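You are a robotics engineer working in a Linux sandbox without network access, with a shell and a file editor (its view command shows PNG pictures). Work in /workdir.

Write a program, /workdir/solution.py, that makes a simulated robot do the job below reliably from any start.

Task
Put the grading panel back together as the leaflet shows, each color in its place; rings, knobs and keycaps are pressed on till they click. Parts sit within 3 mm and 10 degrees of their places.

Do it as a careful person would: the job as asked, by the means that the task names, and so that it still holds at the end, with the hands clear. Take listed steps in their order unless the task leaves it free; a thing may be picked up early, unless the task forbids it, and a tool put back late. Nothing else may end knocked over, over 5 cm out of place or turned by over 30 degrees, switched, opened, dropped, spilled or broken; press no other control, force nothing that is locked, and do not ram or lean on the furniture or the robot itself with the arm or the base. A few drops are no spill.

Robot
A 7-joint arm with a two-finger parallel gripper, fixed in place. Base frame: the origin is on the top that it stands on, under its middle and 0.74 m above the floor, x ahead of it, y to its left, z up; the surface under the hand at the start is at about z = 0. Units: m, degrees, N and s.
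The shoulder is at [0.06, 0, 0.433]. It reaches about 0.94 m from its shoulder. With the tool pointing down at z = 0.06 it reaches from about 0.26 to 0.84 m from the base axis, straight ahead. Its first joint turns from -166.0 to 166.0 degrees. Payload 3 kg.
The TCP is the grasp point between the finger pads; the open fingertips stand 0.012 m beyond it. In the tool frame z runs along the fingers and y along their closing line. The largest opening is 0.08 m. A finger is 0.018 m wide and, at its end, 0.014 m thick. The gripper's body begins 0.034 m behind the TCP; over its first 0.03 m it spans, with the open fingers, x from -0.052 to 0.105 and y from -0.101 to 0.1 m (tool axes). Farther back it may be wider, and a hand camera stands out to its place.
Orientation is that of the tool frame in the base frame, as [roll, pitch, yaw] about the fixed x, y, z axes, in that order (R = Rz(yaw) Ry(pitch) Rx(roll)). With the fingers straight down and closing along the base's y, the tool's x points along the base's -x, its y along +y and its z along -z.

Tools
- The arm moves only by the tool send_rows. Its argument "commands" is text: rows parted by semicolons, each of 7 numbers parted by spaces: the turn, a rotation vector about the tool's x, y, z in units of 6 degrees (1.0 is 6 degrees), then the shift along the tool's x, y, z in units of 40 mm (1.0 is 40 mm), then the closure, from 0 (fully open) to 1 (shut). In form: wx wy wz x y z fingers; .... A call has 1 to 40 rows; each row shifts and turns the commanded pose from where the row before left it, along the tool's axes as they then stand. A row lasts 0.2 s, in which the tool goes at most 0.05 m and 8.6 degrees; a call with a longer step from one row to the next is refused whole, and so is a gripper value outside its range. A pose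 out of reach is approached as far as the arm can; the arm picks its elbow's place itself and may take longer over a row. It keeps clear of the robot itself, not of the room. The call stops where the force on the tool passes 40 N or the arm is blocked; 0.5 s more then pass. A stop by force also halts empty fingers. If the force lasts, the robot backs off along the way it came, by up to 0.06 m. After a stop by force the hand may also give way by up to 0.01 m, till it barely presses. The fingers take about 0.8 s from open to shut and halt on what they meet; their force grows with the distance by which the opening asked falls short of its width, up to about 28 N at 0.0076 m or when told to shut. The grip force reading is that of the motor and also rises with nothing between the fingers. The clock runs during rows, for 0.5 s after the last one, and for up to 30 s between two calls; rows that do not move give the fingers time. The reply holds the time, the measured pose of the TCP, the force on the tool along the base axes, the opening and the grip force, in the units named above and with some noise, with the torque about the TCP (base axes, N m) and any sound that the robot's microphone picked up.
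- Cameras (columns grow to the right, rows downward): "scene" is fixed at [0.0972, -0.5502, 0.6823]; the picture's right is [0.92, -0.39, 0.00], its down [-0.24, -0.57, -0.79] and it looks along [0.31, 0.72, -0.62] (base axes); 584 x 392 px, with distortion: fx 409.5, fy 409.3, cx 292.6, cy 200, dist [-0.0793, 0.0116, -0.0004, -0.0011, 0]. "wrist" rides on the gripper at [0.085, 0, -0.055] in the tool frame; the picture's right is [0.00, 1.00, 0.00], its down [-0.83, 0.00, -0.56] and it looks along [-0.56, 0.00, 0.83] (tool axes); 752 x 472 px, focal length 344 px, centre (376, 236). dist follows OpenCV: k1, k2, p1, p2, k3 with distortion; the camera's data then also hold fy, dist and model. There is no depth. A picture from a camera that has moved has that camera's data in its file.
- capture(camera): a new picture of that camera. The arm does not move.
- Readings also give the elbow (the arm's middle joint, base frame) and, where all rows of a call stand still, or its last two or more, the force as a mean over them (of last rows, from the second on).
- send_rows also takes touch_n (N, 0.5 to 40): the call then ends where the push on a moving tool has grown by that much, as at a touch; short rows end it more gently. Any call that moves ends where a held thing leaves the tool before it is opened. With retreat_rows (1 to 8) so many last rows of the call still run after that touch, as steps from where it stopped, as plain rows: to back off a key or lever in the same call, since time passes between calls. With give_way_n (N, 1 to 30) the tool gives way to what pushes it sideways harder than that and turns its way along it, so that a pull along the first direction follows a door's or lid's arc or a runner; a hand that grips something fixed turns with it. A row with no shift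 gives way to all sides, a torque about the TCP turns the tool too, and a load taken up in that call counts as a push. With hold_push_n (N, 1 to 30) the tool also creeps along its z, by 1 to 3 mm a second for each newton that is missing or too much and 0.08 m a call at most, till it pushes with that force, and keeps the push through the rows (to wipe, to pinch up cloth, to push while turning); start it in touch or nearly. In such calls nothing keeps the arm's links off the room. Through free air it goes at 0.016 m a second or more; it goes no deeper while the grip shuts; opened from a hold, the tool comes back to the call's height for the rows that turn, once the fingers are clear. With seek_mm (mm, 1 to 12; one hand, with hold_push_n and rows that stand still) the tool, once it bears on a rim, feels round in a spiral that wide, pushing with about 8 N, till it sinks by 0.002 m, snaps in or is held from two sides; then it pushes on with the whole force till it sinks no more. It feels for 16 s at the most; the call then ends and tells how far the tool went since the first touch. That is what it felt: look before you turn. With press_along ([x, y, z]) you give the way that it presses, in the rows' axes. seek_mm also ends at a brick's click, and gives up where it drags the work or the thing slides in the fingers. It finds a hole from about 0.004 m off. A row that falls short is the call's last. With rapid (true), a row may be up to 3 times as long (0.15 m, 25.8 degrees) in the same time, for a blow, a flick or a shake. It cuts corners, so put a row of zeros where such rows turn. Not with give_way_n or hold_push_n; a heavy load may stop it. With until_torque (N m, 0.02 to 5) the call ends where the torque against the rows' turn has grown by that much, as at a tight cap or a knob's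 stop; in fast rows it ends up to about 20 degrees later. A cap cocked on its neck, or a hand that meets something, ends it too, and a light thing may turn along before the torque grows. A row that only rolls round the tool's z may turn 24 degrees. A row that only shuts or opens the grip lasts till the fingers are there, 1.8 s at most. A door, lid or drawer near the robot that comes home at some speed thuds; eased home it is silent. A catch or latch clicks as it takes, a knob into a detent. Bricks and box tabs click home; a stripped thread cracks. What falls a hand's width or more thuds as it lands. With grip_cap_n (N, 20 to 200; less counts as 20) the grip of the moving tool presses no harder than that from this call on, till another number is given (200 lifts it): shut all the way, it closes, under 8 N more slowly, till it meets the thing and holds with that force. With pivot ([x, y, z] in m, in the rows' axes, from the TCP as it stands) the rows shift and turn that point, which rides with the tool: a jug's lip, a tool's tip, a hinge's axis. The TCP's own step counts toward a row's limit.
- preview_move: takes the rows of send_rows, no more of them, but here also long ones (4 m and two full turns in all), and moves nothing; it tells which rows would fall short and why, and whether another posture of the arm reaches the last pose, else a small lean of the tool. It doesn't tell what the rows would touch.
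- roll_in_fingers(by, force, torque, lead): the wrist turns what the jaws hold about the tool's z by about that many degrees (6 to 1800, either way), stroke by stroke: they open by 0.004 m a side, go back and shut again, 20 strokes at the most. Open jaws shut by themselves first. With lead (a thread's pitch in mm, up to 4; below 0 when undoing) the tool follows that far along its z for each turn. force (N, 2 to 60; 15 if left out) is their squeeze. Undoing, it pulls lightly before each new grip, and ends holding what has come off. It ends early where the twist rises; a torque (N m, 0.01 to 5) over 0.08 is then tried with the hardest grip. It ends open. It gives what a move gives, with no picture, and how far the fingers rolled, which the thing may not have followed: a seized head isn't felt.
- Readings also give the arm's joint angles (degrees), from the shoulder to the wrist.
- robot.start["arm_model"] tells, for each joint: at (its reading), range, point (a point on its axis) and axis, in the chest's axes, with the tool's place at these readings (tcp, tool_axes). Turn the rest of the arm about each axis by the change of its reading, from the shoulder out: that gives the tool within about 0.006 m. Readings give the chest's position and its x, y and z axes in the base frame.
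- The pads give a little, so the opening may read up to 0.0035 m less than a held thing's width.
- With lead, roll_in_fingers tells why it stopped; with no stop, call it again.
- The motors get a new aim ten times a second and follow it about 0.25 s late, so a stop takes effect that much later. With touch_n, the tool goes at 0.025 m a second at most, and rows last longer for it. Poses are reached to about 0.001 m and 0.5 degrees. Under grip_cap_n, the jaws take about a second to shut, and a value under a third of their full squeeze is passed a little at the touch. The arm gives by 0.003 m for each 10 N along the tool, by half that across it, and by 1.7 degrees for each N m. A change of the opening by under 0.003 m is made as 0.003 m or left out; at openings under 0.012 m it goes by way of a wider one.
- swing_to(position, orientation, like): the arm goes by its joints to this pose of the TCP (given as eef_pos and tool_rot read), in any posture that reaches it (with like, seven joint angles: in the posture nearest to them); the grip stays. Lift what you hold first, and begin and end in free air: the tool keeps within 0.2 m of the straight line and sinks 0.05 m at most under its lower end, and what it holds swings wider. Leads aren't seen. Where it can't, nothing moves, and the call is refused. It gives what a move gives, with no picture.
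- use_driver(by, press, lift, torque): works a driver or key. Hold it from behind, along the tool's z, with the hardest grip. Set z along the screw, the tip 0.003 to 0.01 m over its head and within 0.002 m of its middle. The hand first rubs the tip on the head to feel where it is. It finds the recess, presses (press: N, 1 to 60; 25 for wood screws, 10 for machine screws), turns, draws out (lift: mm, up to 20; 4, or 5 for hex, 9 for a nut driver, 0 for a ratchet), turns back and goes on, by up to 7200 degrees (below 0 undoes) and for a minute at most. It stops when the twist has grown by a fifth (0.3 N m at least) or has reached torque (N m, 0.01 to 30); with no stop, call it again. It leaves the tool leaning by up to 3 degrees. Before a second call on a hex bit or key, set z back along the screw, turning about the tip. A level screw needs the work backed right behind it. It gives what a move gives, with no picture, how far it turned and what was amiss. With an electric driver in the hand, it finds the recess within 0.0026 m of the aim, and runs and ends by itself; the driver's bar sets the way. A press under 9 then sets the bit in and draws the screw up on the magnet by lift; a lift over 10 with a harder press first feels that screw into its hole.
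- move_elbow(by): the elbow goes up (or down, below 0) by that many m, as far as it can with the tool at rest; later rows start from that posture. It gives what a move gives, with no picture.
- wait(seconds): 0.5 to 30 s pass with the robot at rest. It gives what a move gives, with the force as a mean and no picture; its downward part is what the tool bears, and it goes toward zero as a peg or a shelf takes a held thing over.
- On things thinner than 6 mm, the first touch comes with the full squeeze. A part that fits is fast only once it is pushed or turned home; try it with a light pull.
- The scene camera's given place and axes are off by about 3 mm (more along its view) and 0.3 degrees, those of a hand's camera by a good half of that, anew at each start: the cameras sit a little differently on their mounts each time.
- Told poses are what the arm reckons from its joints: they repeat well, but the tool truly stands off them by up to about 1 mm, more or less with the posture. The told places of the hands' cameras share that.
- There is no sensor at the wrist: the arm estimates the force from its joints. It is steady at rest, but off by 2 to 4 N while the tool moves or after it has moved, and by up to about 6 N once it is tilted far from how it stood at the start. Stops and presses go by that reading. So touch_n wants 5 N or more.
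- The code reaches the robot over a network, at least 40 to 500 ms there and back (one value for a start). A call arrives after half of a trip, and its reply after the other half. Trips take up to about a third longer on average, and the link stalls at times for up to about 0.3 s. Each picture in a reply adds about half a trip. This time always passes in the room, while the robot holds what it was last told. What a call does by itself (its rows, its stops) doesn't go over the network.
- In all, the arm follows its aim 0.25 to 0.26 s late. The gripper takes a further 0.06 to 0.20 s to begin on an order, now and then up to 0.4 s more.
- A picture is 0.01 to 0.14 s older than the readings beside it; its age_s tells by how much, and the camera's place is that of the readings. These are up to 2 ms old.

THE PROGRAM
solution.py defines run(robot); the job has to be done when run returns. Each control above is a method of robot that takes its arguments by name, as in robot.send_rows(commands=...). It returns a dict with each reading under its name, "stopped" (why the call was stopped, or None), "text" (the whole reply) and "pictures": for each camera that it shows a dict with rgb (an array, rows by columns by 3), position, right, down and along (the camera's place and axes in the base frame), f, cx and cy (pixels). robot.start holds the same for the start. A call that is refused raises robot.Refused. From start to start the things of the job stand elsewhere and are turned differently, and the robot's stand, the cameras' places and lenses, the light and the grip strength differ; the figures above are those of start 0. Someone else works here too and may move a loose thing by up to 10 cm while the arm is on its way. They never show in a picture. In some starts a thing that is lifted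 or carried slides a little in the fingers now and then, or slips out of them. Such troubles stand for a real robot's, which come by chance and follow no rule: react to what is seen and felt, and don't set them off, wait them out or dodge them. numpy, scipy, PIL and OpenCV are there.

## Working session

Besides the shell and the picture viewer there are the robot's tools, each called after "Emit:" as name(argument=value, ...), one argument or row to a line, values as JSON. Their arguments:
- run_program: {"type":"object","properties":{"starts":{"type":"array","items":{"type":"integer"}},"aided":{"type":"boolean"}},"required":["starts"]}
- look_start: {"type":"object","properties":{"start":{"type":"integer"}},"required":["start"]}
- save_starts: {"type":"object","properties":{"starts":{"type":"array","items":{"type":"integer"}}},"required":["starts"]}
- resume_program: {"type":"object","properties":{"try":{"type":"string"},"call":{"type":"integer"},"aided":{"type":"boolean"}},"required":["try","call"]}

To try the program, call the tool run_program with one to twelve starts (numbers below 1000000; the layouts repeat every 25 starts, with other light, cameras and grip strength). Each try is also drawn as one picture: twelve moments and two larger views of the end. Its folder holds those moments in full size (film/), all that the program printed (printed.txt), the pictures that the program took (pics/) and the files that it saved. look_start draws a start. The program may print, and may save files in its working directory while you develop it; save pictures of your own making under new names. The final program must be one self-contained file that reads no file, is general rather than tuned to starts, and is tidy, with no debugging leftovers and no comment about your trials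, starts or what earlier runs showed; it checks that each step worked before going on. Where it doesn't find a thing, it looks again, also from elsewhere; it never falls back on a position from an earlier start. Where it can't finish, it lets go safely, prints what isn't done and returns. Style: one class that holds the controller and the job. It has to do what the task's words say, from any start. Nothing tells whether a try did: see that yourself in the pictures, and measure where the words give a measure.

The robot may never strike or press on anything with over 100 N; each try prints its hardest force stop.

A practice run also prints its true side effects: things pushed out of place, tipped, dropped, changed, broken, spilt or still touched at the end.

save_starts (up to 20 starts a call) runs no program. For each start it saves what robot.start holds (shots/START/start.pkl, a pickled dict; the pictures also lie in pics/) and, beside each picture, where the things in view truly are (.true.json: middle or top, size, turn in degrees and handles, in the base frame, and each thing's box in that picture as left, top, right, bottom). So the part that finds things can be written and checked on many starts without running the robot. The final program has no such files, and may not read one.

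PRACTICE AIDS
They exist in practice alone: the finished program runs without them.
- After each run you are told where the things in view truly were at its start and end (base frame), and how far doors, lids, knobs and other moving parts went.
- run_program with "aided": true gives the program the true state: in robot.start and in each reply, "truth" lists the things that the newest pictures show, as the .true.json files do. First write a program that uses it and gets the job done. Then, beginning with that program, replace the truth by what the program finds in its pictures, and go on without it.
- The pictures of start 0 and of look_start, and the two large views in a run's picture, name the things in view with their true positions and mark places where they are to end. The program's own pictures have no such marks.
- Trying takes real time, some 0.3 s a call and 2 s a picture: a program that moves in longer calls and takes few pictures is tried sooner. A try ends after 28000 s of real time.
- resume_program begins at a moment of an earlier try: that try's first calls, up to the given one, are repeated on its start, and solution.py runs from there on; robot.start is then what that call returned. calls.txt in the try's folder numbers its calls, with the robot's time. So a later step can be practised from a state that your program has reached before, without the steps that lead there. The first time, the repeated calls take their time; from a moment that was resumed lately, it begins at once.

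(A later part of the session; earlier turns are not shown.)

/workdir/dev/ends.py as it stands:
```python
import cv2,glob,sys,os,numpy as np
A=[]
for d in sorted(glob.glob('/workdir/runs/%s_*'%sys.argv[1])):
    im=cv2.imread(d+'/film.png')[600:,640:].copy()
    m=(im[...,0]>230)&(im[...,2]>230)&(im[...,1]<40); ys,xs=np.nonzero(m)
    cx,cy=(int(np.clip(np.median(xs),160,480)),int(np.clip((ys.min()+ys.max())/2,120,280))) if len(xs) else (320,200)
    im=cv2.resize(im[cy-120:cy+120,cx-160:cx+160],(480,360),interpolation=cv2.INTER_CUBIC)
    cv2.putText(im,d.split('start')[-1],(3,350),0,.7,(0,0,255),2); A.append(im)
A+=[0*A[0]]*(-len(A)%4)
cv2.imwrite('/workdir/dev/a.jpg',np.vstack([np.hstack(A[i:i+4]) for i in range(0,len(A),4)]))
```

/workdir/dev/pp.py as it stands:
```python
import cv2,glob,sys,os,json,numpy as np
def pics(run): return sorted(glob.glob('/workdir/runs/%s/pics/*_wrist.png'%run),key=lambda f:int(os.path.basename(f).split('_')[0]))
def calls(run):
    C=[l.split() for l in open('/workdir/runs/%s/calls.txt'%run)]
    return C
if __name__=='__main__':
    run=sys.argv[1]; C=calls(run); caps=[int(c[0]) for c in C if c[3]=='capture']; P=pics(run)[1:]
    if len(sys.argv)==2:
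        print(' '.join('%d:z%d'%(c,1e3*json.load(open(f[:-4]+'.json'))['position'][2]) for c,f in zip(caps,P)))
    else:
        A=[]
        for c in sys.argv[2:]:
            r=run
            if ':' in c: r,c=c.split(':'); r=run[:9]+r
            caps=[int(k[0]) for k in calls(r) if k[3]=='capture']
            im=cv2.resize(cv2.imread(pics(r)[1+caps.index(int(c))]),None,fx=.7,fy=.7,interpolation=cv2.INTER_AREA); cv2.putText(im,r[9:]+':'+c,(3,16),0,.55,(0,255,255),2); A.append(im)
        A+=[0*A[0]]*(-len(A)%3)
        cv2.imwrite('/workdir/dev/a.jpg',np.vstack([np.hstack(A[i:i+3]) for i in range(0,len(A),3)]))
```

View /workdir/dev/a.jpg

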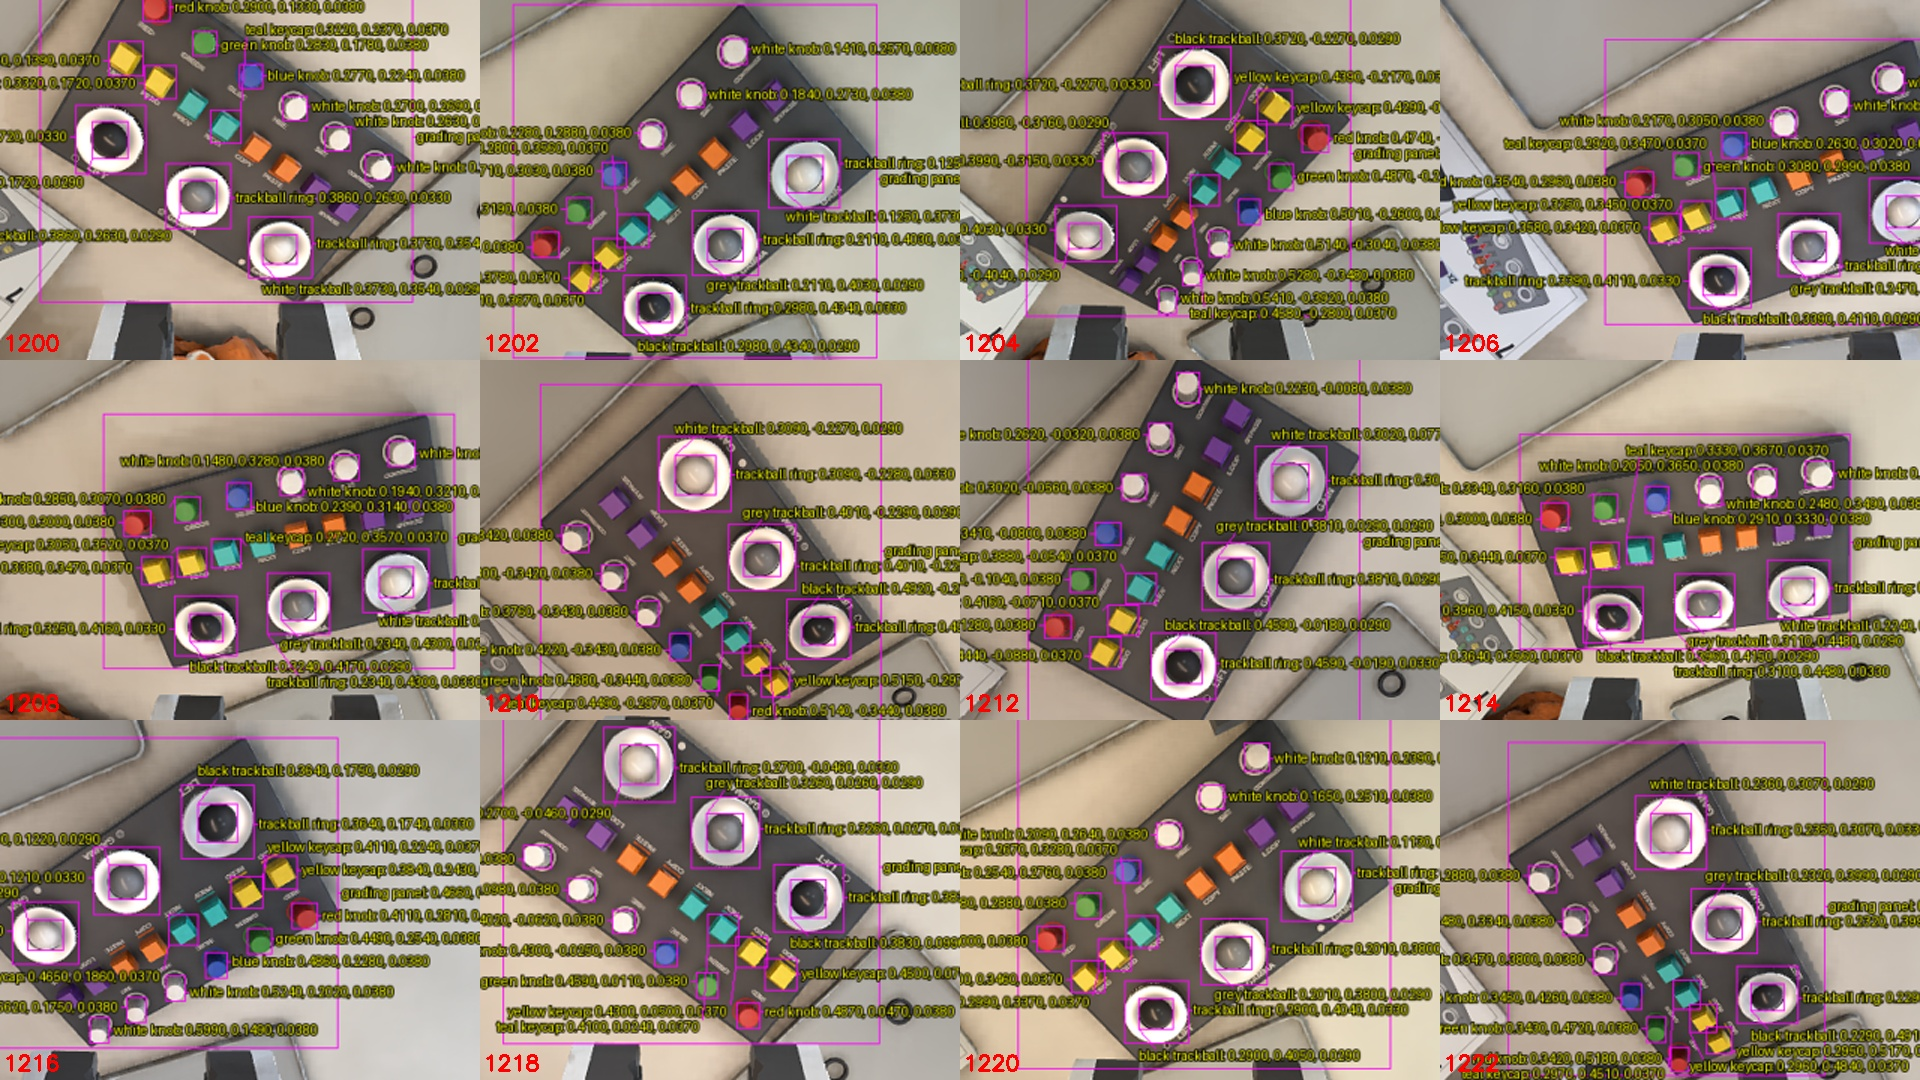

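Emit:
run_program(
  starts=[1201,1203,1205,1207,1209,1211,1213,1215,1217,1219,1221,1223],
)

```text
start 1201: the program ran to its end; ended at 835 s after 423 calls; force stops 0; side effects: none; picture: runs/076_start1201/film.png
truly, at the start (base frame, m): grading panel middle [0.284, 0.163, 0.019], turned -90.0 degrees; black trackball middle [0.295, 0.39, 0.022], turned 90.0 degrees; grey trackball middle [0.38, 0.39, 0.022], turned 90.0 degrees; trackball ring middle [0.002, 0.416, 0.007], turned -95.0 degrees; trackball ring middle [0.38, 0.49, 0.011], turned 90.0 degrees; red knob middle [0.285, -0.08, 0.014], turned 91.0 degrees; green knob middle [0.288, -0.22, 0.014], turned 91.0 degrees; blue knob middle [0.337, -0.149, 0.014], turned 91.0 degrees; white knob middle [0.187, -0.152, 0.014], turned 91.0 degrees; white knob middle [0.237, -0.151, 0.014], turned 91.0 degrees; white knob middle [0.385, -0.078, 0.014], turned 91.0 degrees; yellow keycap middle [0.188, -0.222, 0.012], turned -98.0 degrees; yellow keycap middle [0.335, -0.079, 0.012], turned -89.0 degrees; teal keycap middle [0.235, -0.081, 0.012], turned -80.0 degrees; teal keycap middle [0.387, -0.148, 0.012], turned -98.0 degrees; orange keycap middle [0.238, -0.221, 0.012], turned -89.0 degrees
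truly, at the end (base frame, m): grading panel middle [0.283, 0.163, 0.019], turned -90.0 degrees; black trackball middle [0.236, 0.255, 0.029], turned 89.0 degrees; grey trackball middle [0.237, 0.162, 0.029], turned 90.0 degrees; white trackball middle [0.237, 0.07, 0.029], turned 29.0 degrees; trackball ring middle [0.237, 0.07, 0.033], turned 151.0 degrees; trackball ring middle [0.237, 0.162, 0.033], turned 89.0 degrees; trackball ring middle [0.236, 0.254, 0.033], turned 90.0 degrees; red knob middle [0.35, 0.278, 0.038], turned 151.0 degrees; green knob middle [0.35, 0.232, 0.038], turned -179.0 degrees; blue knob middle [0.351, 0.186, 0.038], turned 150.0 degrees; white knob middle [0.351, 0.14, 0.038], turned -118.0 degrees; white knob middle [0.351, 0.094, 0.038], turned -179.0 degrees; white knob middle [0.351, 0.048, 0.038], turned 121.0 degrees; yellow keycap middle [0.303, 0.278, 0.037], turned -1.0 degrees; yellow keycap middle [0.303, 0.245, 0.037], turned 0.0 degrees; teal keycap middle [0.303, 0.212, 0.037], turned 0.0 degrees
silver ring: the part is not between the fingers

start 1203: the program ran to its end; ended at 580 s after 396 calls; force stops 0; side effects: none; picture: runs/076_start1203/film.png
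truly, at the start (base frame, m): grading panel middle [0.42, -0.052, 0.019], turned 47.0 degrees; black trackball middle [0.555, 0.138, 0.022], turned 45.0 degrees; grey trackball middle [0.615, 0.078, 0.022], turned 45.0 degrees; white trackball middle [0.495, 0.198, 0.022], turned 45.0 degrees; trackball ring middle [0.602, 0.293, 0.011], turned -124.0 degrees; trackball ring middle [0.626, 0.208, 0.011], turned 45.0 degrees; trackball ring middle [0.686, 0.148, 0.011], turned 45.0 degrees; red knob middle [0.24, -0.182, 0.014], turned 47.0 degrees; green knob middle [0.145, -0.285, 0.014], turned 47.0 degrees; blue knob middle [0.229, -0.267, 0.014], turned 47.0 degrees; white knob middle [0.119, -0.166, 0.014], turned 47.0 degrees; white knob middle [0.155, -0.2, 0.014], turned 47.0 degrees; white knob middle [0.313, -0.25, 0.014], turned 47.0 degrees; yellow keycap middle [0.071, -0.217, 0.012], turned -142.0 degrees; yellow keycap middle [0.276, -0.216, 0.012], turned -133.0 degrees; teal keycap middle [0.203, -0.148, 0.012], turned -124.0 degrees
truly, at the end (base frame, m): grading panel middle [0.419, -0.051, 0.019], turned 46.0 degrees; black trackball middle [0.389, -0.149, 0.029], turned 0.0 degrees; grey trackball middle [0.453, -0.082, 0.029], turned 15.0 degrees; white trackball middle [0.516, -0.016, 0.029], turned 20.0 degrees; trackball ring middle [0.453, -0.082, 0.033], turned -169.0 degrees; trackball ring middle [0.389, -0.149, 0.033], turned 30.0 degrees; trackball ring middle [0.516, -0.016, 0.033], turned 30.0 degrees; red knob middle [0.291, -0.087, 0.038], turned 78.0 degrees; green knob middle [0.322, -0.054, 0.038], turned 121.0 degrees; blue knob middle [0.354, -0.02, 0.038], turned 107.0 degrees; white knob middle [0.449, 0.08, 0.038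], turned 137.0 degrees; white knob middle [0.417, 0.046, 0.038], turned 93.0 degrees; white knob middle [0.386, 0.013, 0.038], turned 93.0 degrees; yellow keycap middle [0.347, -0.096, 0.037], turned -43.0 degrees; yellow keycap middle [0.324, -0.12, 0.037], turned -43.0 degrees; teal keycap middle [0.393, -0.048, 0.037], turned 136.0 degrees

start 1205: the program ran to its end; ended at 757 s after 421 calls; force stops 0; side effects: none; picture: runs/076_start1205/film.png
truly, at the start (base frame, m): grading panel middle [0.243, 0.397, 0.019], turned -92.0 degrees; black trackball middle [0.285, 0.638, 0.022], turned 89.0 degrees; grey trackball middle [0.37, 0.636, 0.022], turned 89.0 degrees; white trackball middle [0.201, 0.639, 0.022], turned 89.0 degrees; trackball ring middle [0.201, 0.762, 0.011], turned 74.0 degrees; trackball ring middle [0.287, 0.738, 0.011], turned 89.0 degrees; trackball ring middle [0.372, 0.736, 0.011], turned 89.0 degrees; red knob middle [0.295, 0.175, 0.014], turned 90.0 degrees; green knob middle [0.295, 0.035, 0.014], turned 90.0 degrees; blue knob middle [0.345, 0.105, 0.014], turned 90.0 degrees; white knob middle [0.195, 0.105, 0.014], turned 90.0 degrees; white knob middle [0.245, 0.105, 0.014], turned 90.0 degrees; white knob middle [0.395, 0.175, 0.014], turned 90.0 degrees; yellow keycap middle [0.195, 0.035, 0.012], turned -99.0 degrees; yellow keycap middle [0.345, 0.175, 0.012], turned -90.0 degrees; teal keycap middle [0.245, 0.175, 0.012], turned -81.0 degrees
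truly, at the end (base frame, m): grading panel middle [0.243, 0.396, 0.019], turned -92.0 degrees; black trackball middle [0.2, 0.49, 0.029], turned 89.0 degrees; grey trackball middle [0.197, 0.398, 0.029], turned 105.0 degrees; white trackball middle [0.194, 0.306, 0.029], turned 103.0 degrees; trackball ring middle [0.197, 0.397, 0.033], turned -77.0 degrees; trackball ring middle [0.194, 0.305, 0.033], turned -32.0 degrees; trackball ring middle [0.2, 0.489, 0.033], turned -77.0 degrees; red knob middle [0.314, 0.509, 0.038], turned 122.0 degrees; green knob middle [0.313, 0.463, 0.038], turned 135.0 degrees; blue knob middle [0.312, 0.417, 0.038], turned 134.0 degrees; white knob middle [0.31, 0.371, 0.038], turned 123.0 degrees; white knob middle [0.309, 0.325, 0.038], turned 106.0 degrees; white knob middle [0.307, 0.279, 0.038], turned 106.0 degrees; yellow keycap middle [0.268, 0.511, 0.037], turned -92.0 degrees; yellow keycap middle [0.266, 0.478, 0.037], turned -2.0 degrees; teal keycap middle [0.264, 0.412, 0.037], turned -2.0 degrees
teal keycap: the part is not between the fingers

start 1207: the program ran to its end; ended at 646 s after 413 calls; force stops 0; side effects: none; picture: runs/076_start1207/film.png
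truly, at the start (base frame, m): grading panel middle [0.509, 0.073, 0.019], turned -42.0 degrees; black trackball middle [0.688, 0.277, 0.022], turned 50.0 degrees; grey trackball middle [0.753, 0.222, 0.022], turned 50.0 degrees; white trackball middle [0.624, 0.333, 0.022], turned 50.0 degrees; trackball ring middle [0.654, 0.5, 0.007], turned 101.0 degrees; trackball ring middle [0.753, 0.354, 0.011], turned 50.0 degrees; trackball ring middle [0.818, 0.298, 0.011], turned 50.0 degrees; red knob middle [0.373, -0.045, 0.014], turned 48.0 degrees; green knob middle [0.28, -0.149, 0.014], turned 48.0 degrees; blue knob middle [0.364, -0.13, 0.014], turned 48.0 degrees; white knob middle [0.252, -0.031, 0.014], turned 48.0 degrees; white knob middle [0.29, -0.064, 0.014], turned 48.0 degrees; white knob middle [0.448, -0.111, 0.014], turned 48.0 degrees; yellow keycap middle [0.206, -0.083, 0.012], turned -141.0 degrees; yellow keycap middle [0.411, -0.078, 0.012], turned -132.0 degrees; teal keycap middle [0.336, -0.012, 0.012], turned -123.0 degrees
truly, at the end (base frame, m): grading panel middle [0.507, 0.072, 0.019], turned -42.0 degrees; black trackball middle [0.408, 0.099, 0.029], turned 35.0 degrees; grey trackball middle [0.476, 0.038, 0.029], turned 34.0 degrees; white trackball middle [0.545, -0.023, 0.029], turned 20.0 degrees; trackball ring middle [0.408, 0.099, 0.033], turned 179.0 degrees; trackball ring middle [0.476, 0.038, 0.033], turned -105.0 degrees; trackball ring middle [0.545, -0.023, 0.033], turned -134.0 degrees; red knob middle [0.467, 0.2, 0.038], turned 94.0 degrees; green knob middle [0.501, 0.169, 0.038], turned 78.0 degrees; blue knob middle [0.535, 0.138, 0.038], turned 78.0 degrees; white knob middle [0.638, 0.046, 0.038],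 turned 64.0 degrees; white knob middle [0.604, 0.077, 0.038], turned 64.0 degrees; white knob middle [0.57, 0.108, 0.038], turned 64.0 degrees; yellow keycap middle [0.46, 0.143, 0.037], turned -132.0 degrees; yellow keycap middle [0.435, 0.165, 0.037], turned -131.0 degrees; teal keycap middle [0.509, 0.099, 0.037], turned -132.0 degrees

start 1209: the program ran to its end; ended at 700 s after 424 calls; force stops 0; side effects: none; picture: runs/076_start1209/film.png
truly, at the start (base frame, m): grading panel middle [0.22, 0.344, 0.019], turned 153.0 degrees; black trackball middle [0.295, 0.59, 0.022], turned 90.0 degrees; grey trackball middle [0.38, 0.59, 0.022], turned 90.0 degrees; white trackball middle [0.21, 0.59, 0.022], turned 90.0 degrees; trackball ring middle [0.06, 0.632, 0.007], turned 162.0 degrees; trackball ring middle [0.295, 0.69, 0.011], turned 90.0 degrees; trackball ring middle [0.38, 0.69, 0.011], turned 90.0 degrees; red knob middle [0.287, 0.116, 0.014], turned 89.0 degrees; green knob middle [0.284, -0.024, 0.014], turned 89.0 degrees; blue knob middle [0.336, 0.045, 0.014], turned 89.0 degrees; white knob middle [0.186, 0.048, 0.014], turned 89.0 degrees; white knob middle [0.236, 0.047, 0.014], turned 89.0 degrees; white knob middle [0.387, 0.114, 0.014], turned 89.0 degrees; yellow keycap middle [0.184, -0.022, 0.012], turned -100.0 degrees; yellow keycap middle [0.337, 0.115, 0.012], turned -91.0 degrees; teal keycap middle [0.237, 0.117, 0.012], turned -82.0 degrees
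truly, at the end (base frame, m): grading panel middle [0.219, 0.344, 0.019], turned 153.0 degrees; black trackball middle [0.322, 0.343, 0.029], turned 76.0 degrees; grey trackball middle [0.24, 0.385, 0.029], turned 90.0 degrees; white trackball middle [0.158, 0.427, 0.029], turned 90.0 degrees; trackball ring middle [0.24, 0.385, 0.033], turned 116.0 degrees; trackball ring middle [0.322, 0.344, 0.033], turned 90.0 degrees; trackball ring middle [0.158, 0.427, 0.033], turned 120.0 degrees; red knob middle [0.291, 0.231, 0.038], turned 76.0 degrees; green knob middle [0.25, 0.252, 0.038], turned 104.0 degrees; blue knob middle [0.209, 0.273, 0.038], turned 147.0 degrees; white knob middle [0.086, 0.335, 0.038], turned 118.0 degrees; white knob middle [0.127, 0.314, 0.038], turned 178.0 degrees; white knob middle [0.168, 0.294, 0.038], turned 175.0 degrees; yellow keycap middle [0.313, 0.273, 0.037], turned -26.0 degrees; yellow keycap middle [0.283, 0.288, 0.037], turned -116.0 degrees; teal keycap middle [0.254, 0.303, 0.037], turned 64.0 degrees

start 1211: the program ran to its end; ended at 635 s after 419 calls; force stops 0; side effects: none; picture: runs/076_start1211/film.png
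truly, at the start (base frame, m): grading panel middle [0.265, 0.354, 0.019], turned 178.0 degrees; black trackball middle [0.26, 0.579, 0.022], turned 84.0 degrees; grey trackball middle [0.345, 0.57, 0.022], turned 84.0 degrees; white trackball middle [0.175, 0.587, 0.022], turned 84.0 degrees; trackball ring middle [0.101, 0.716, 0.007], turned -129.0 degrees; trackball ring middle [0.27, 0.678, 0.011], turned 84.0 degrees; trackball ring middle [0.354, 0.67, 0.011], turned 84.0 degrees; red knob middle [0.286, 0.115, 0.014], turned 90.0 degrees; green knob middle [0.288, -0.025, 0.014], turned 90.0 degrees; blue knob middle [0.337, 0.046, 0.014], turned 90.0 degrees; white knob middle [0.187, 0.045, 0.014], turned 90.0 degrees; white knob middle [0.237, 0.045, 0.014], turned 90.0 degrees; white knob middle [0.386, 0.116, 0.014], turned 90.0 degrees; yellow keycap middle [0.336, 0.116, 0.012], turned -90.0 degrees; teal keycap middle [0.236, 0.115, 0.012], turned -81.0 degrees; teal keycap middle [0.387, 0.046, 0.012], turned -99.0 degrees
truly, at the end (base frame, m): grading panel middle [0.264, 0.351, 0.019], turned 177.0 degrees; black trackball middle [0.358, 0.392, 0.029], turned 66.0 degrees; grey trackball middle [0.266, 0.397, 0.029], turned 84.0 degrees; white trackball middle [0.174, 0.402, 0.029], turned 86.0 degrees; trackball ring middle [0.175, 0.402, 0.033], turned 141.0 degrees; trackball ring middle [0.266, 0.397, 0.033], turned 113.0 degrees; trackball ring middle [0.358, 0.392, 0.033], turned 83.0 degrees; red knob middle [0.376, 0.277, 0.038], turned 106.0 degrees; green knob middle [0.33, 0.28, 0.038], turned 135.0 degrees; blue knob middle [0.284, 0.282, 0.038], turned 120.0 degrees; white knob middle [0.238, 0.284, 0.038], turned 46.0 degrees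; white knob middle [0.192, 0.287, 0.038], turned 119.0 degrees; white knob middle [0.146, 0.289, 0.038], turned -77.0 degrees; yellow keycap middle [0.378, 0.324, 0.037], turned 177.0 degrees; yellow keycap middle [0.345, 0.326, 0.037], turned -93.0 degrees; teal keycap middle [0.312, 0.328, 0.037], turned 87.0 degrees

start 1213: the program ran to its end; ended at 593 s after 404 calls; force stops 0; side effects: none; picture: runs/076_start1213/film.png
truly, at the start (base frame, m): grading panel middle [0.378, -0.321, 0.019], turned 76.0 degrees; black trackball middle [0.593, -0.298, 0.022], turned -3.0 degrees; grey trackball middle [0.589, -0.383, 0.022], turned -3.0 degrees; white trackball middle [0.597, -0.213, 0.022], turned -3.0 degrees; trackball ring middle [0.719, -0.015, 0.007], turned 75.0 degrees; trackball ring middle [0.693, -0.303, 0.011], turned -3.0 degrees; trackball ring middle [0.689, -0.388, 0.011], turned -3.0 degrees; red knob middle [0.175, -0.295, 0.014], turned 0.0 degrees; green knob middle [0.035, -0.295, 0.014], turned 0.0 degrees; blue knob middle [0.105, -0.345, 0.014], turned 0.0 degrees; white knob middle [0.105, -0.195, 0.014], turned 0.0 degrees; white knob middle [0.105, -0.245, 0.014], turned 0.0 degrees; white knob middle [0.175, -0.395, 0.014], turned 0.0 degrees; yellow keycap middle [0.175, -0.345, 0.012], turned 180.0 degrees; teal keycap middle [0.175, -0.245, 0.012], turned -171.0 degrees; teal keycap middle [0.105, -0.395, 0.012], turned 171.0 degrees
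truly, at the end (base frame, m): grading panel middle [0.376, -0.32, 0.019], turned 77.0 degrees; black trackball middle [0.399, -0.42, 0.029], turned -19.0 degrees; grey trackball middle [0.422, -0.331, 0.029], turned -17.0 degrees; white trackball middle [0.443, -0.241, 0.029], turned -18.0 degrees; trackball ring middle [0.442, -0.241, 0.033], turned 38.0 degrees; trackball ring middle [0.421, -0.331, 0.033], turned -2.0 degrees; trackball ring middle [0.4, -0.42, 0.033], turned -2.0 degrees; red knob middle [0.283, -0.416, 0.038], turned 15.0 degrees; green knob middle [0.294, -0.371, 0.038], turned 30.0 degrees; blue knob middle [0.305, -0.327, 0.038], turned 30.0 degrees; white knob middle [0.316, -0.282, 0.038], turned -15.0 degrees; white knob middle [0.326, -0.237, 0.038], turned 30.0 degrees; white knob middle [0.337, -0.192, 0.038], turned 45.0 degrees; yellow keycap middle [0.329, -0.427, 0.037], turned 167.0 degrees; yellow keycap middle [0.337, -0.395, 0.037], turned 167.0 degrees; teal keycap middle [0.344, -0.363, 0.037], turned 166.0 degrees
silver ring: the part is not between the fingers

start 1215: the program ran to its end; ended at 677 s after 433 calls; force stops 0; side effects: none; picture: runs/076_start1215/film.png
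truly, at the start (base frame, m): grading panel middle [0.262, 0.347, 0.019], turned 160.0 degrees; black trackball middle [0.263, 0.562, 0.022], turned 90.0 degrees; grey trackball middle [0.348, 0.563, 0.022], turned 90.0 degrees; white trackball middle [0.178, 0.562, 0.022], turned 90.0 degrees; trackball ring middle [0.177, 0.662, 0.011], turned 90.0 degrees; trackball ring middle [0.262, 0.662, 0.011], turned 90.0 degrees; trackball ring middle [0.347, 0.663, 0.011], turned 90.0 degrees; red knob middle [0.295, 0.125, 0.014], turned 90.0 degrees; green knob middle [0.295, -0.015, 0.014], turned 90.0 degrees; blue knob middle [0.345, 0.055, 0.014], turned 90.0 degrees; white knob middle [0.195, 0.055, 0.014], turned 90.0 degrees; white knob middle [0.245, 0.055, 0.014], turned 90.0 degrees; white knob middle [0.395, 0.125, 0.014], turned 90.0 degrees; yellow keycap middle [0.345, 0.125, 0.012], turned -90.0 degrees; teal keycap middle [0.245, 0.125, 0.012], turned -81.0 degrees; teal keycap middle [0.395, 0.055, 0.012], turned -99.0 degrees
truly, at the end (base frame, m): grading panel middle [0.261, 0.346, 0.019], turned 160.0 degrees; black trackball middle [0.363, 0.358, 0.029], turned 57.0 degrees; grey trackball middle [0.277, 0.389, 0.029], turned 89.0 degrees; white trackball middle [0.191, 0.42, 0.029], turned 89.0 degrees; trackball ring middle [0.19, 0.42, 0.033], turned 120.0 degrees; trackball ring middle [0.277, 0.389, 0.033], turned 90.0 degrees; trackball ring middle [0.364, 0.358, 0.033], turned 121.0 degrees; red knob middle [0.347, 0.243, 0.038], turned 91.0 degrees; green knob middle [0.303, 0.258, 0.038], turned 90.0 degrees; blue knob middle [0.26, 0.274, 0.038], turned 135.0 degrees; white knob middle [0.217, 0.289, 0.038], turned 76.0 degrees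; white knob middle [0.13, 0.32, 0.038], turned 166.0 degrees; white knob middle [0.174, 0.305, 0.038], turned 180.0 degrees; yellow keycap middle [0.363, 0.287, 0.037], turned -20.0 degrees; yellow keycap middle [0.332, 0.298, 0.037], turned -110.0 degrees; teal keycap middle [0.301, 0.309, 0.037], turned 70.0 degrees
green knob: the part is not between the fingers

start 1217: the program ran to its end; ended at 667 s after 441 calls; force stops 0; side effects: none; picture: runs/076_start1217/film.png
truly, at the start (base frame, m): grading panel middle [0.254, 0.41, 0.019], turned 24.0 degrees; black trackball middle [0.302, 0.636, 0.022], turned 88.0 degrees; grey trackball middle [0.387, 0.633, 0.022], turned 88.0 degrees; white trackball middle [0.217, 0.639, 0.022], turned 88.0 degrees; trackball ring middle [0.081, 0.693, 0.007], turned 0.0 degrees; trackball ring middle [0.306, 0.736, 0.011], turned 88.0 degrees; trackball ring middle [0.391, 0.733, 0.011], turned 88.0 degrees; red knob middle [0.278, 0.186, 0.014], turned 91.0 degrees; green knob middle [0.28, 0.046, 0.014], turned 91.0 degrees; blue knob middle [0.329, 0.117, 0.014], turned 91.0 degrees; white knob middle [0.229, 0.116, 0.014], turned 91.0 degrees; white knob middle [0.378, 0.188, 0.014], turned 91.0 degrees; yellow keycap middle [0.328, 0.187, 0.012], turned -89.0 degrees; teal keycap middle [0.228, 0.186, 0.012], turned -80.0 degrees; teal keycap middle [0.379, 0.118, 0.012], turned -98.0 degrees; orange keycap middle [0.23, 0.046, 0.012], turned -89.0 degrees
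truly, at the end (base frame, m): grading panel middle [0.255, 0.41, 0.019], turned 24.0 degrees; black trackball middle [0.188, 0.331, 0.029], turned 90.0 degrees; grey trackball middle [0.273, 0.368, 0.029], turned 88.0 degrees; white trackball middle [0.357, 0.405, 0.029], turned 72.0 degrees; trackball ring middle [0.189, 0.331, 0.033], turned -30.0 degrees; trackball ring middle [0.273, 0.368, 0.033], turned -46.0 degrees; trackball ring middle [0.357, 0.405, 0.033], turned -51.0 degrees; red knob middle [0.122, 0.426, 0.038], turned 152.0 degrees; green knob middle [0.164, 0.444, 0.038], turned 152.0 degrees; blue knob middle [0.206, 0.463, 0.038], turned 137.0 degrees; white knob middle [0.332, 0.519, 0.038], turned 151.0 degrees; white knob middle [0.29, 0.5, 0.038], turned 121.0 degrees; white knob middle [0.248, 0.482, 0.038], turned 137.0 degrees; yellow keycap middle [0.171, 0.396, 0.037], turned -156.0 degrees; yellow keycap middle [0.14, 0.383, 0.037], turned -66.0 degrees; teal keycap middle [0.231, 0.423, 0.037], turned 114.0 degrees
silver ring: the part did not click

start 1219: the program ran to its end; ended at 646 s after 414 calls; force stops 0; side effects: none; picture: runs/076_start1219/film.png
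truly, at the start (base frame, m): grading panel middle [0.24, 0.315, 0.019], turned 7.0 degrees; black trackball middle [0.292, 0.558, 0.022], turned 78.0 degrees; grey trackball middle [0.375, 0.54, 0.022], turned 78.0 degrees; white trackball middle [0.209, 0.575, 0.022], turned 78.0 degrees; trackball ring middle [0.216, 0.711, 0.011], turned 122.0 degrees; trackball ring middle [0.313, 0.656, 0.011], turned 78.0 degrees; trackball ring middle [0.396, 0.638, 0.011], turned 78.0 degrees; red knob middle [0.293, 0.122, 0.014], turned 87.0 degrees; green knob middle [0.287, -0.017, 0.014], turned 87.0 degrees; blue knob middle [0.34, 0.05, 0.014], turned 87.0 degrees; white knob middle [0.19, 0.057, 0.014], turned 87.0 degrees; white knob middle [0.24, 0.055, 0.014], turned 87.0 degrees; white knob middle [0.393, 0.118, 0.014], turned 87.0 degrees; yellow keycap middle [0.187, -0.013, 0.012], turned -102.0 degrees; yellow keycap middle [0.343, 0.12, 0.012], turned -93.0 degrees; teal keycap middle [0.243, 0.125, 0.012], turned -84.0 degrees
truly, at the end (base frame, m): grading panel middle [0.239, 0.314, 0.019], turned 7.0 degrees; black trackball middle [0.154, 0.258, 0.029], turned 123.0 degrees; grey trackball middle [0.245, 0.269, 0.029], turned 78.0 degrees; white trackball middle [0.336, 0.279, 0.029], turned 51.0 degrees; trackball ring middle [0.336, 0.28, 0.033], turned 91.0 degrees; trackball ring middle [0.154, 0.258, 0.033], turned 76.0 degrees; trackball ring middle [0.245, 0.269, 0.033], turned 75.0 degrees; red knob middle [0.117, 0.368, 0.038], turned 134.0 degrees; green knob middle [0.163, 0.374, 0.038], turned 146.0 degrees; blue knob middle [0.208, 0.379, 0.038], turned 116.0 degrees; white knob middle [0.345, 0.396, 0.038], turned 72.0 degrees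; white knob middle [0.3, 0.39, 0.038], turned 132.0 degrees; white knob middle [0.254, 0.385, 0.038], turned 117.0 degrees; yellow keycap middle [0.155, 0.325, 0.037], turned 7.0 degrees; yellow keycap middle [0.122, 0.321, 0.037], turned 7.0 degrees; teal keycap middle [0.22, 0.333, 0.037], turned -83.0 degrees

start 1221: the program ran to its end; ended at 623 s after 392 calls; force stops 0; side effects: none; picture: runs/076_start1221/film.png
truly, at the start (base frame, m): grading panel middle [0.311, 0.406, 0.019], turned -10.0 degrees; black trackball middle [0.286, 0.648, 0.022], turned 78.0 degrees; grey trackball middle [0.369, 0.63, 0.022], turned 78.0 degrees; white trackball middle [0.203, 0.666, 0.022], turned 78.0 degrees; trackball ring middle [0.224, 0.764, 0.011], turned 78.0 degrees; trackball ring middle [0.307, 0.746, 0.011], turned 78.0 degrees; trackball ring middle [0.39, 0.727, 0.011], turned 78.0 degrees; red knob middle [0.295, 0.225, 0.014], turned 90.0 degrees; green knob middle [0.295, 0.085, 0.014], turned 90.0 degrees; blue knob middle [0.345, 0.155, 0.014], turned 90.0 degrees; white knob middle [0.195, 0.155, 0.014], turned 90.0 degrees; white knob middle [0.245, 0.155, 0.014], turned 90.0 degrees; white knob middle [0.395, 0.225, 0.014], turned 90.0 degrees; yellow keycap middle [0.195, 0.085, 0.012], turned -99.0 degrees; yellow keycap middle [0.345, 0.225, 0.012], turned -90.0 degrees; teal keycap middle [0.245, 0.225, 0.012], turned -81.0 degrees
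truly, at the end (base frame, m): grading panel middle [0.31, 0.404, 0.019], turned -10.0 degrees; black trackball middle [0.211, 0.376, 0.029], turned 81.0 degrees; grey trackball middle [0.302, 0.359, 0.029], turned 77.0 degrees; white trackball middle [0.392, 0.342, 0.029], turned 45.0 degrees; trackball ring middle [0.211, 0.375, 0.033], turned -39.0 degrees; trackball ring middle [0.302, 0.359, 0.033], turned -57.0 degrees; trackball ring middle [0.392, 0.343, 0.033], turned -103.0 degrees; red knob middle [0.209, 0.492, 0.038], turned 120.0 degrees; green knob middle [0.254, 0.484, 0.038], turned 121.0 degrees; blue knob middle [0.299, 0.475, 0.038], turned 90.0 degrees; white knob middle [0.435, 0.451, 0.038], turned -75.0 degrees; white knob middle [0.39, 0.459, 0.038], turned 90.0 degrees; white knob middle [0.345, 0.467, 0.038], turned 91.0 degrees; yellow keycap middle [0.232, 0.44, 0.037], turned 79.0 degrees; yellow keycap middle [0.2, 0.446, 0.037], turned -101.0 degrees; teal keycap middle [0.297, 0.428, 0.037], turned 79.0 degrees

start 1223: the program ran to its end; ended at 636 s after 412 calls; force stops 0; side effects: none; picture: runs/076_start1223/film.png
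truly, at the start (base frame, m): grading panel middle [0.227, 0.349, 0.019], turned 154.0 degrees; black trackball middle [0.27, 0.586, 0.022], turned 88.0 degrees; grey trackball middle [0.355, 0.583, 0.022], turned 88.0 degrees; white trackball middle [0.185, 0.589, 0.022], turned 88.0 degrees; trackball ring middle [0.189, 0.689, 0.011], turned 88.0 degrees; trackball ring middle [0.274, 0.686, 0.011], turned 88.0 degrees; trackball ring middle [0.359, 0.683, 0.011], turned 88.0 degrees; red knob middle [0.295, 0.125, 0.014], turned 90.0 degrees; green knob middle [0.295, -0.015, 0.014], turned 90.0 degrees; blue knob middle [0.345, 0.055, 0.014], turned 90.0 degrees; white knob middle [0.195, 0.055, 0.014], turned 90.0 degrees; white knob middle [0.245, 0.055, 0.014], turned 90.0 degrees; white knob middle [0.395, 0.125, 0.014], turned 90.0 degrees; yellow keycap middle [0.195, -0.015, 0.012], turned -99.0 degrees; yellow keycap middle [0.345, 0.125, 0.012], turned -90.0 degrees; teal keycap middle [0.245, 0.125, 0.012], turned -81.0 degrees
truly, at the end (base frame, m): grading panel middle [0.226, 0.348, 0.019], turned 154.0 degrees; black trackball middle [0.329, 0.35, 0.029], turned 59.0 degrees; grey trackball middle [0.246, 0.389, 0.029], turned 89.0 degrees; white trackball middle [0.163, 0.43, 0.029], turned 86.0 degrees; trackball ring middle [0.246, 0.389, 0.033], turned 118.0 degrees; trackball ring middle [0.329, 0.349, 0.033], turned 103.0 degrees; trackball ring middle [0.163, 0.429, 0.033], turned 133.0 degrees; red knob middle [0.3, 0.236, 0.038], turned 76.0 degrees; green knob middle [0.258, 0.256, 0.038], turned 105.0 degrees; blue knob middle [0.217, 0.276, 0.038], turned 150.0 degrees; white knob middle [0.093, 0.336, 0.038], turned 134.0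 degrees; white knob middle [0.134, 0.316, 0.038], turned -180.0 degrees; white knob middle [0.176, 0.296, 0.038], turned 180.0 degrees; yellow keycap middle [0.321, 0.278, 0.037], turned -26.0 degrees; yellow keycap middle [0.291, 0.293, 0.037], turned -116.0 degrees; teal keycap middle [0.261, 0.307, 0.037], turned 64.0 degrees
```

```bash
cd /workdir; python3 dev/ends.py 076; python3 - <<'EOF'
import cv2,glob,numpy as np
A=[]
for r in ('075_start1206','075_start1208'):
    im=cv2.imread(sorted(glob.glob('/workdir/runs/%s/film/*.png'%r))[-1]); im=cv2.resize(im,(900,int(900*im.shape[0]/im.shape[1])),interpolation=cv2.INTER_CUBIC)
    im=cv2.copyMakeBorder(im,0,700-im.shape[0],0,0,0); cv2.putText(im,r,(3,20),0,.7,(0,0,255),2); A.append(im)
cv2.imwrite('/workdir/dev/b.jpg',np.hstack(A))
EOF
grep -n swing_to runs/076_start1217/calls.txt | cut -d: -f2 | cut -d' ' -f1 | tr '\n' ' '; echo; python3 dev/pp.py 076_start1217 | cut -c1-600
```

```text
2 16 19 21 23 25 27 29 31 33 34 147 441 
5:z260 8:z261 11:z261 14:z261 18:z393 20:z393 22:z425 24:z425 26:z425 28:z393 30:z384 32:z383 38:z144 40:z84 45:z146 51:z161 55:z144 57:z84 63:z146 69:z160 73:z144 75:z83 80:z145 86:z159 90:z135 92:z74 98:z153 109:z150 111:z92 117:z168 128:z159 130:z104 136:z179 148:z384 151:z157 159:z132 161:z72 166:z153 176:z135 178:z75 183:z154 194:z152 196:z93 202:z172 211:z136 213:z76 219:z155 229:z135 231:z75 236:z155 247:z160 249:z103 255:z181 266:z164 273:z186 283:z131 285:z73 291:z152 302:z162 304:z122 311:z160 319:z133 321:z74 327:z153 337:z132 339:z72 344:z153 354:z133 356:z72 361:z153 370:z133 372:
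```

View /workdir/dev/a.jpg

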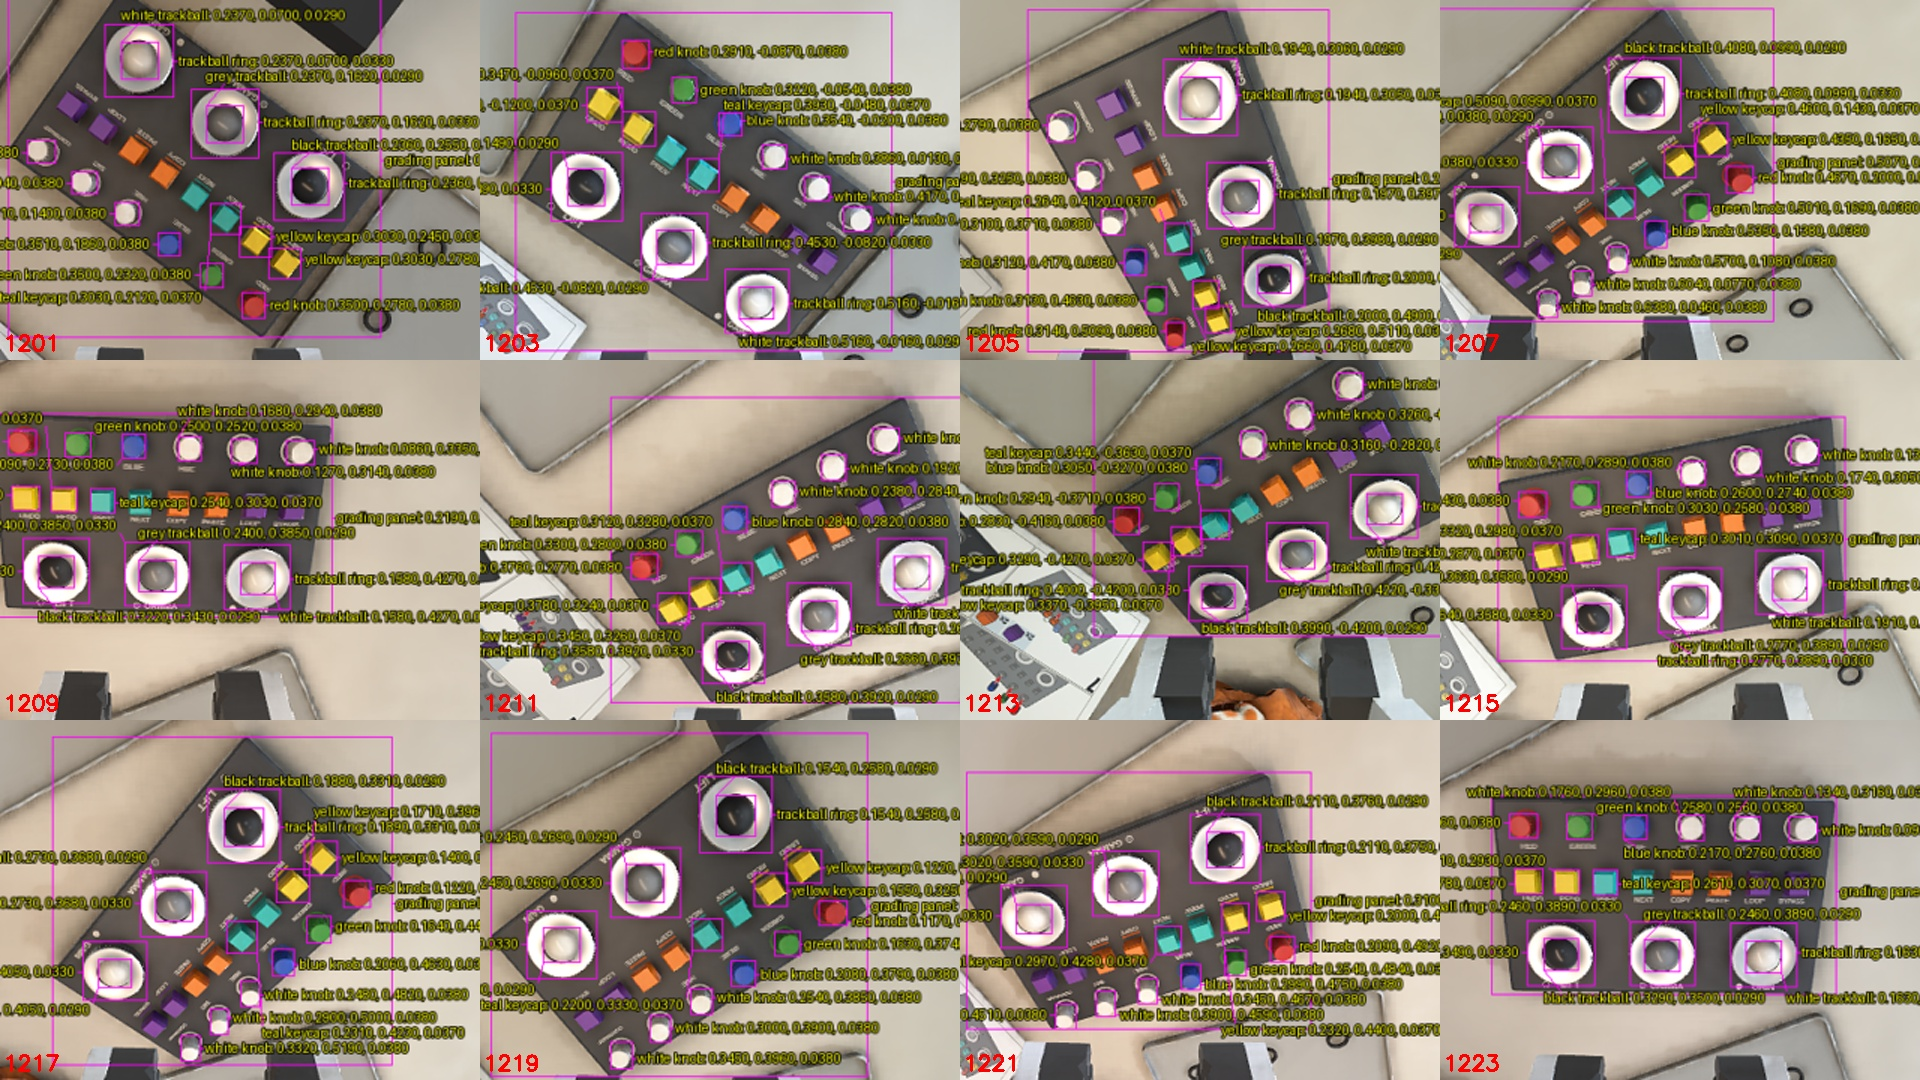

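View /workdir/dev/b.jpg

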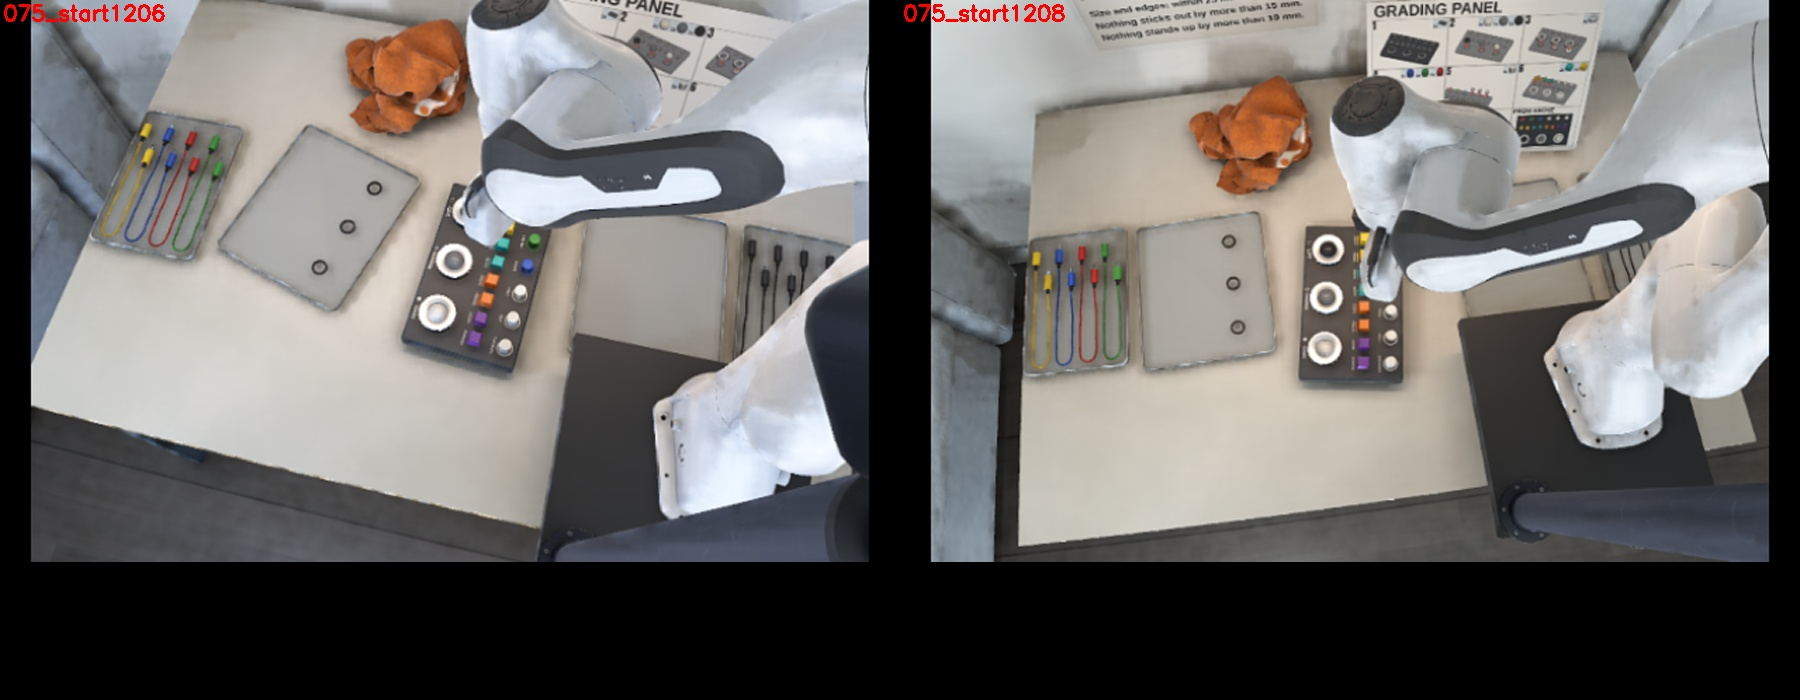

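```bash
cd /workdir; cmp solution.py dev/solution_v12.py && echo same; python3 -m py_compile solution.py && echo ok; wc -l solution.py; grep -nE "open\(|truth|pickle|imwrite|\.save\(|np\.load" solution.py | head
```

```text
same
ok
1639 solution.py
162:def in_open(pose, height=None):
378:        start, end = (in_open(pose, height) for pose in (self.aim, goal))
379:        across = [in_open(between(start, end, share), height) for share in (0.25, 0.5, 0.75)]
380:        return [in_open(self.aim), start, *across, end, in_open(goal), goal]
392:            self.move(in_open(self.aim), high_pose(np.clip(distance, 0.42, 0.52), here, self.aim.twist))
985:            pose = in_open(tool_pose(np.r_[point[:2], height] + 0.02 * heading(yaw), yaw, 12))
```

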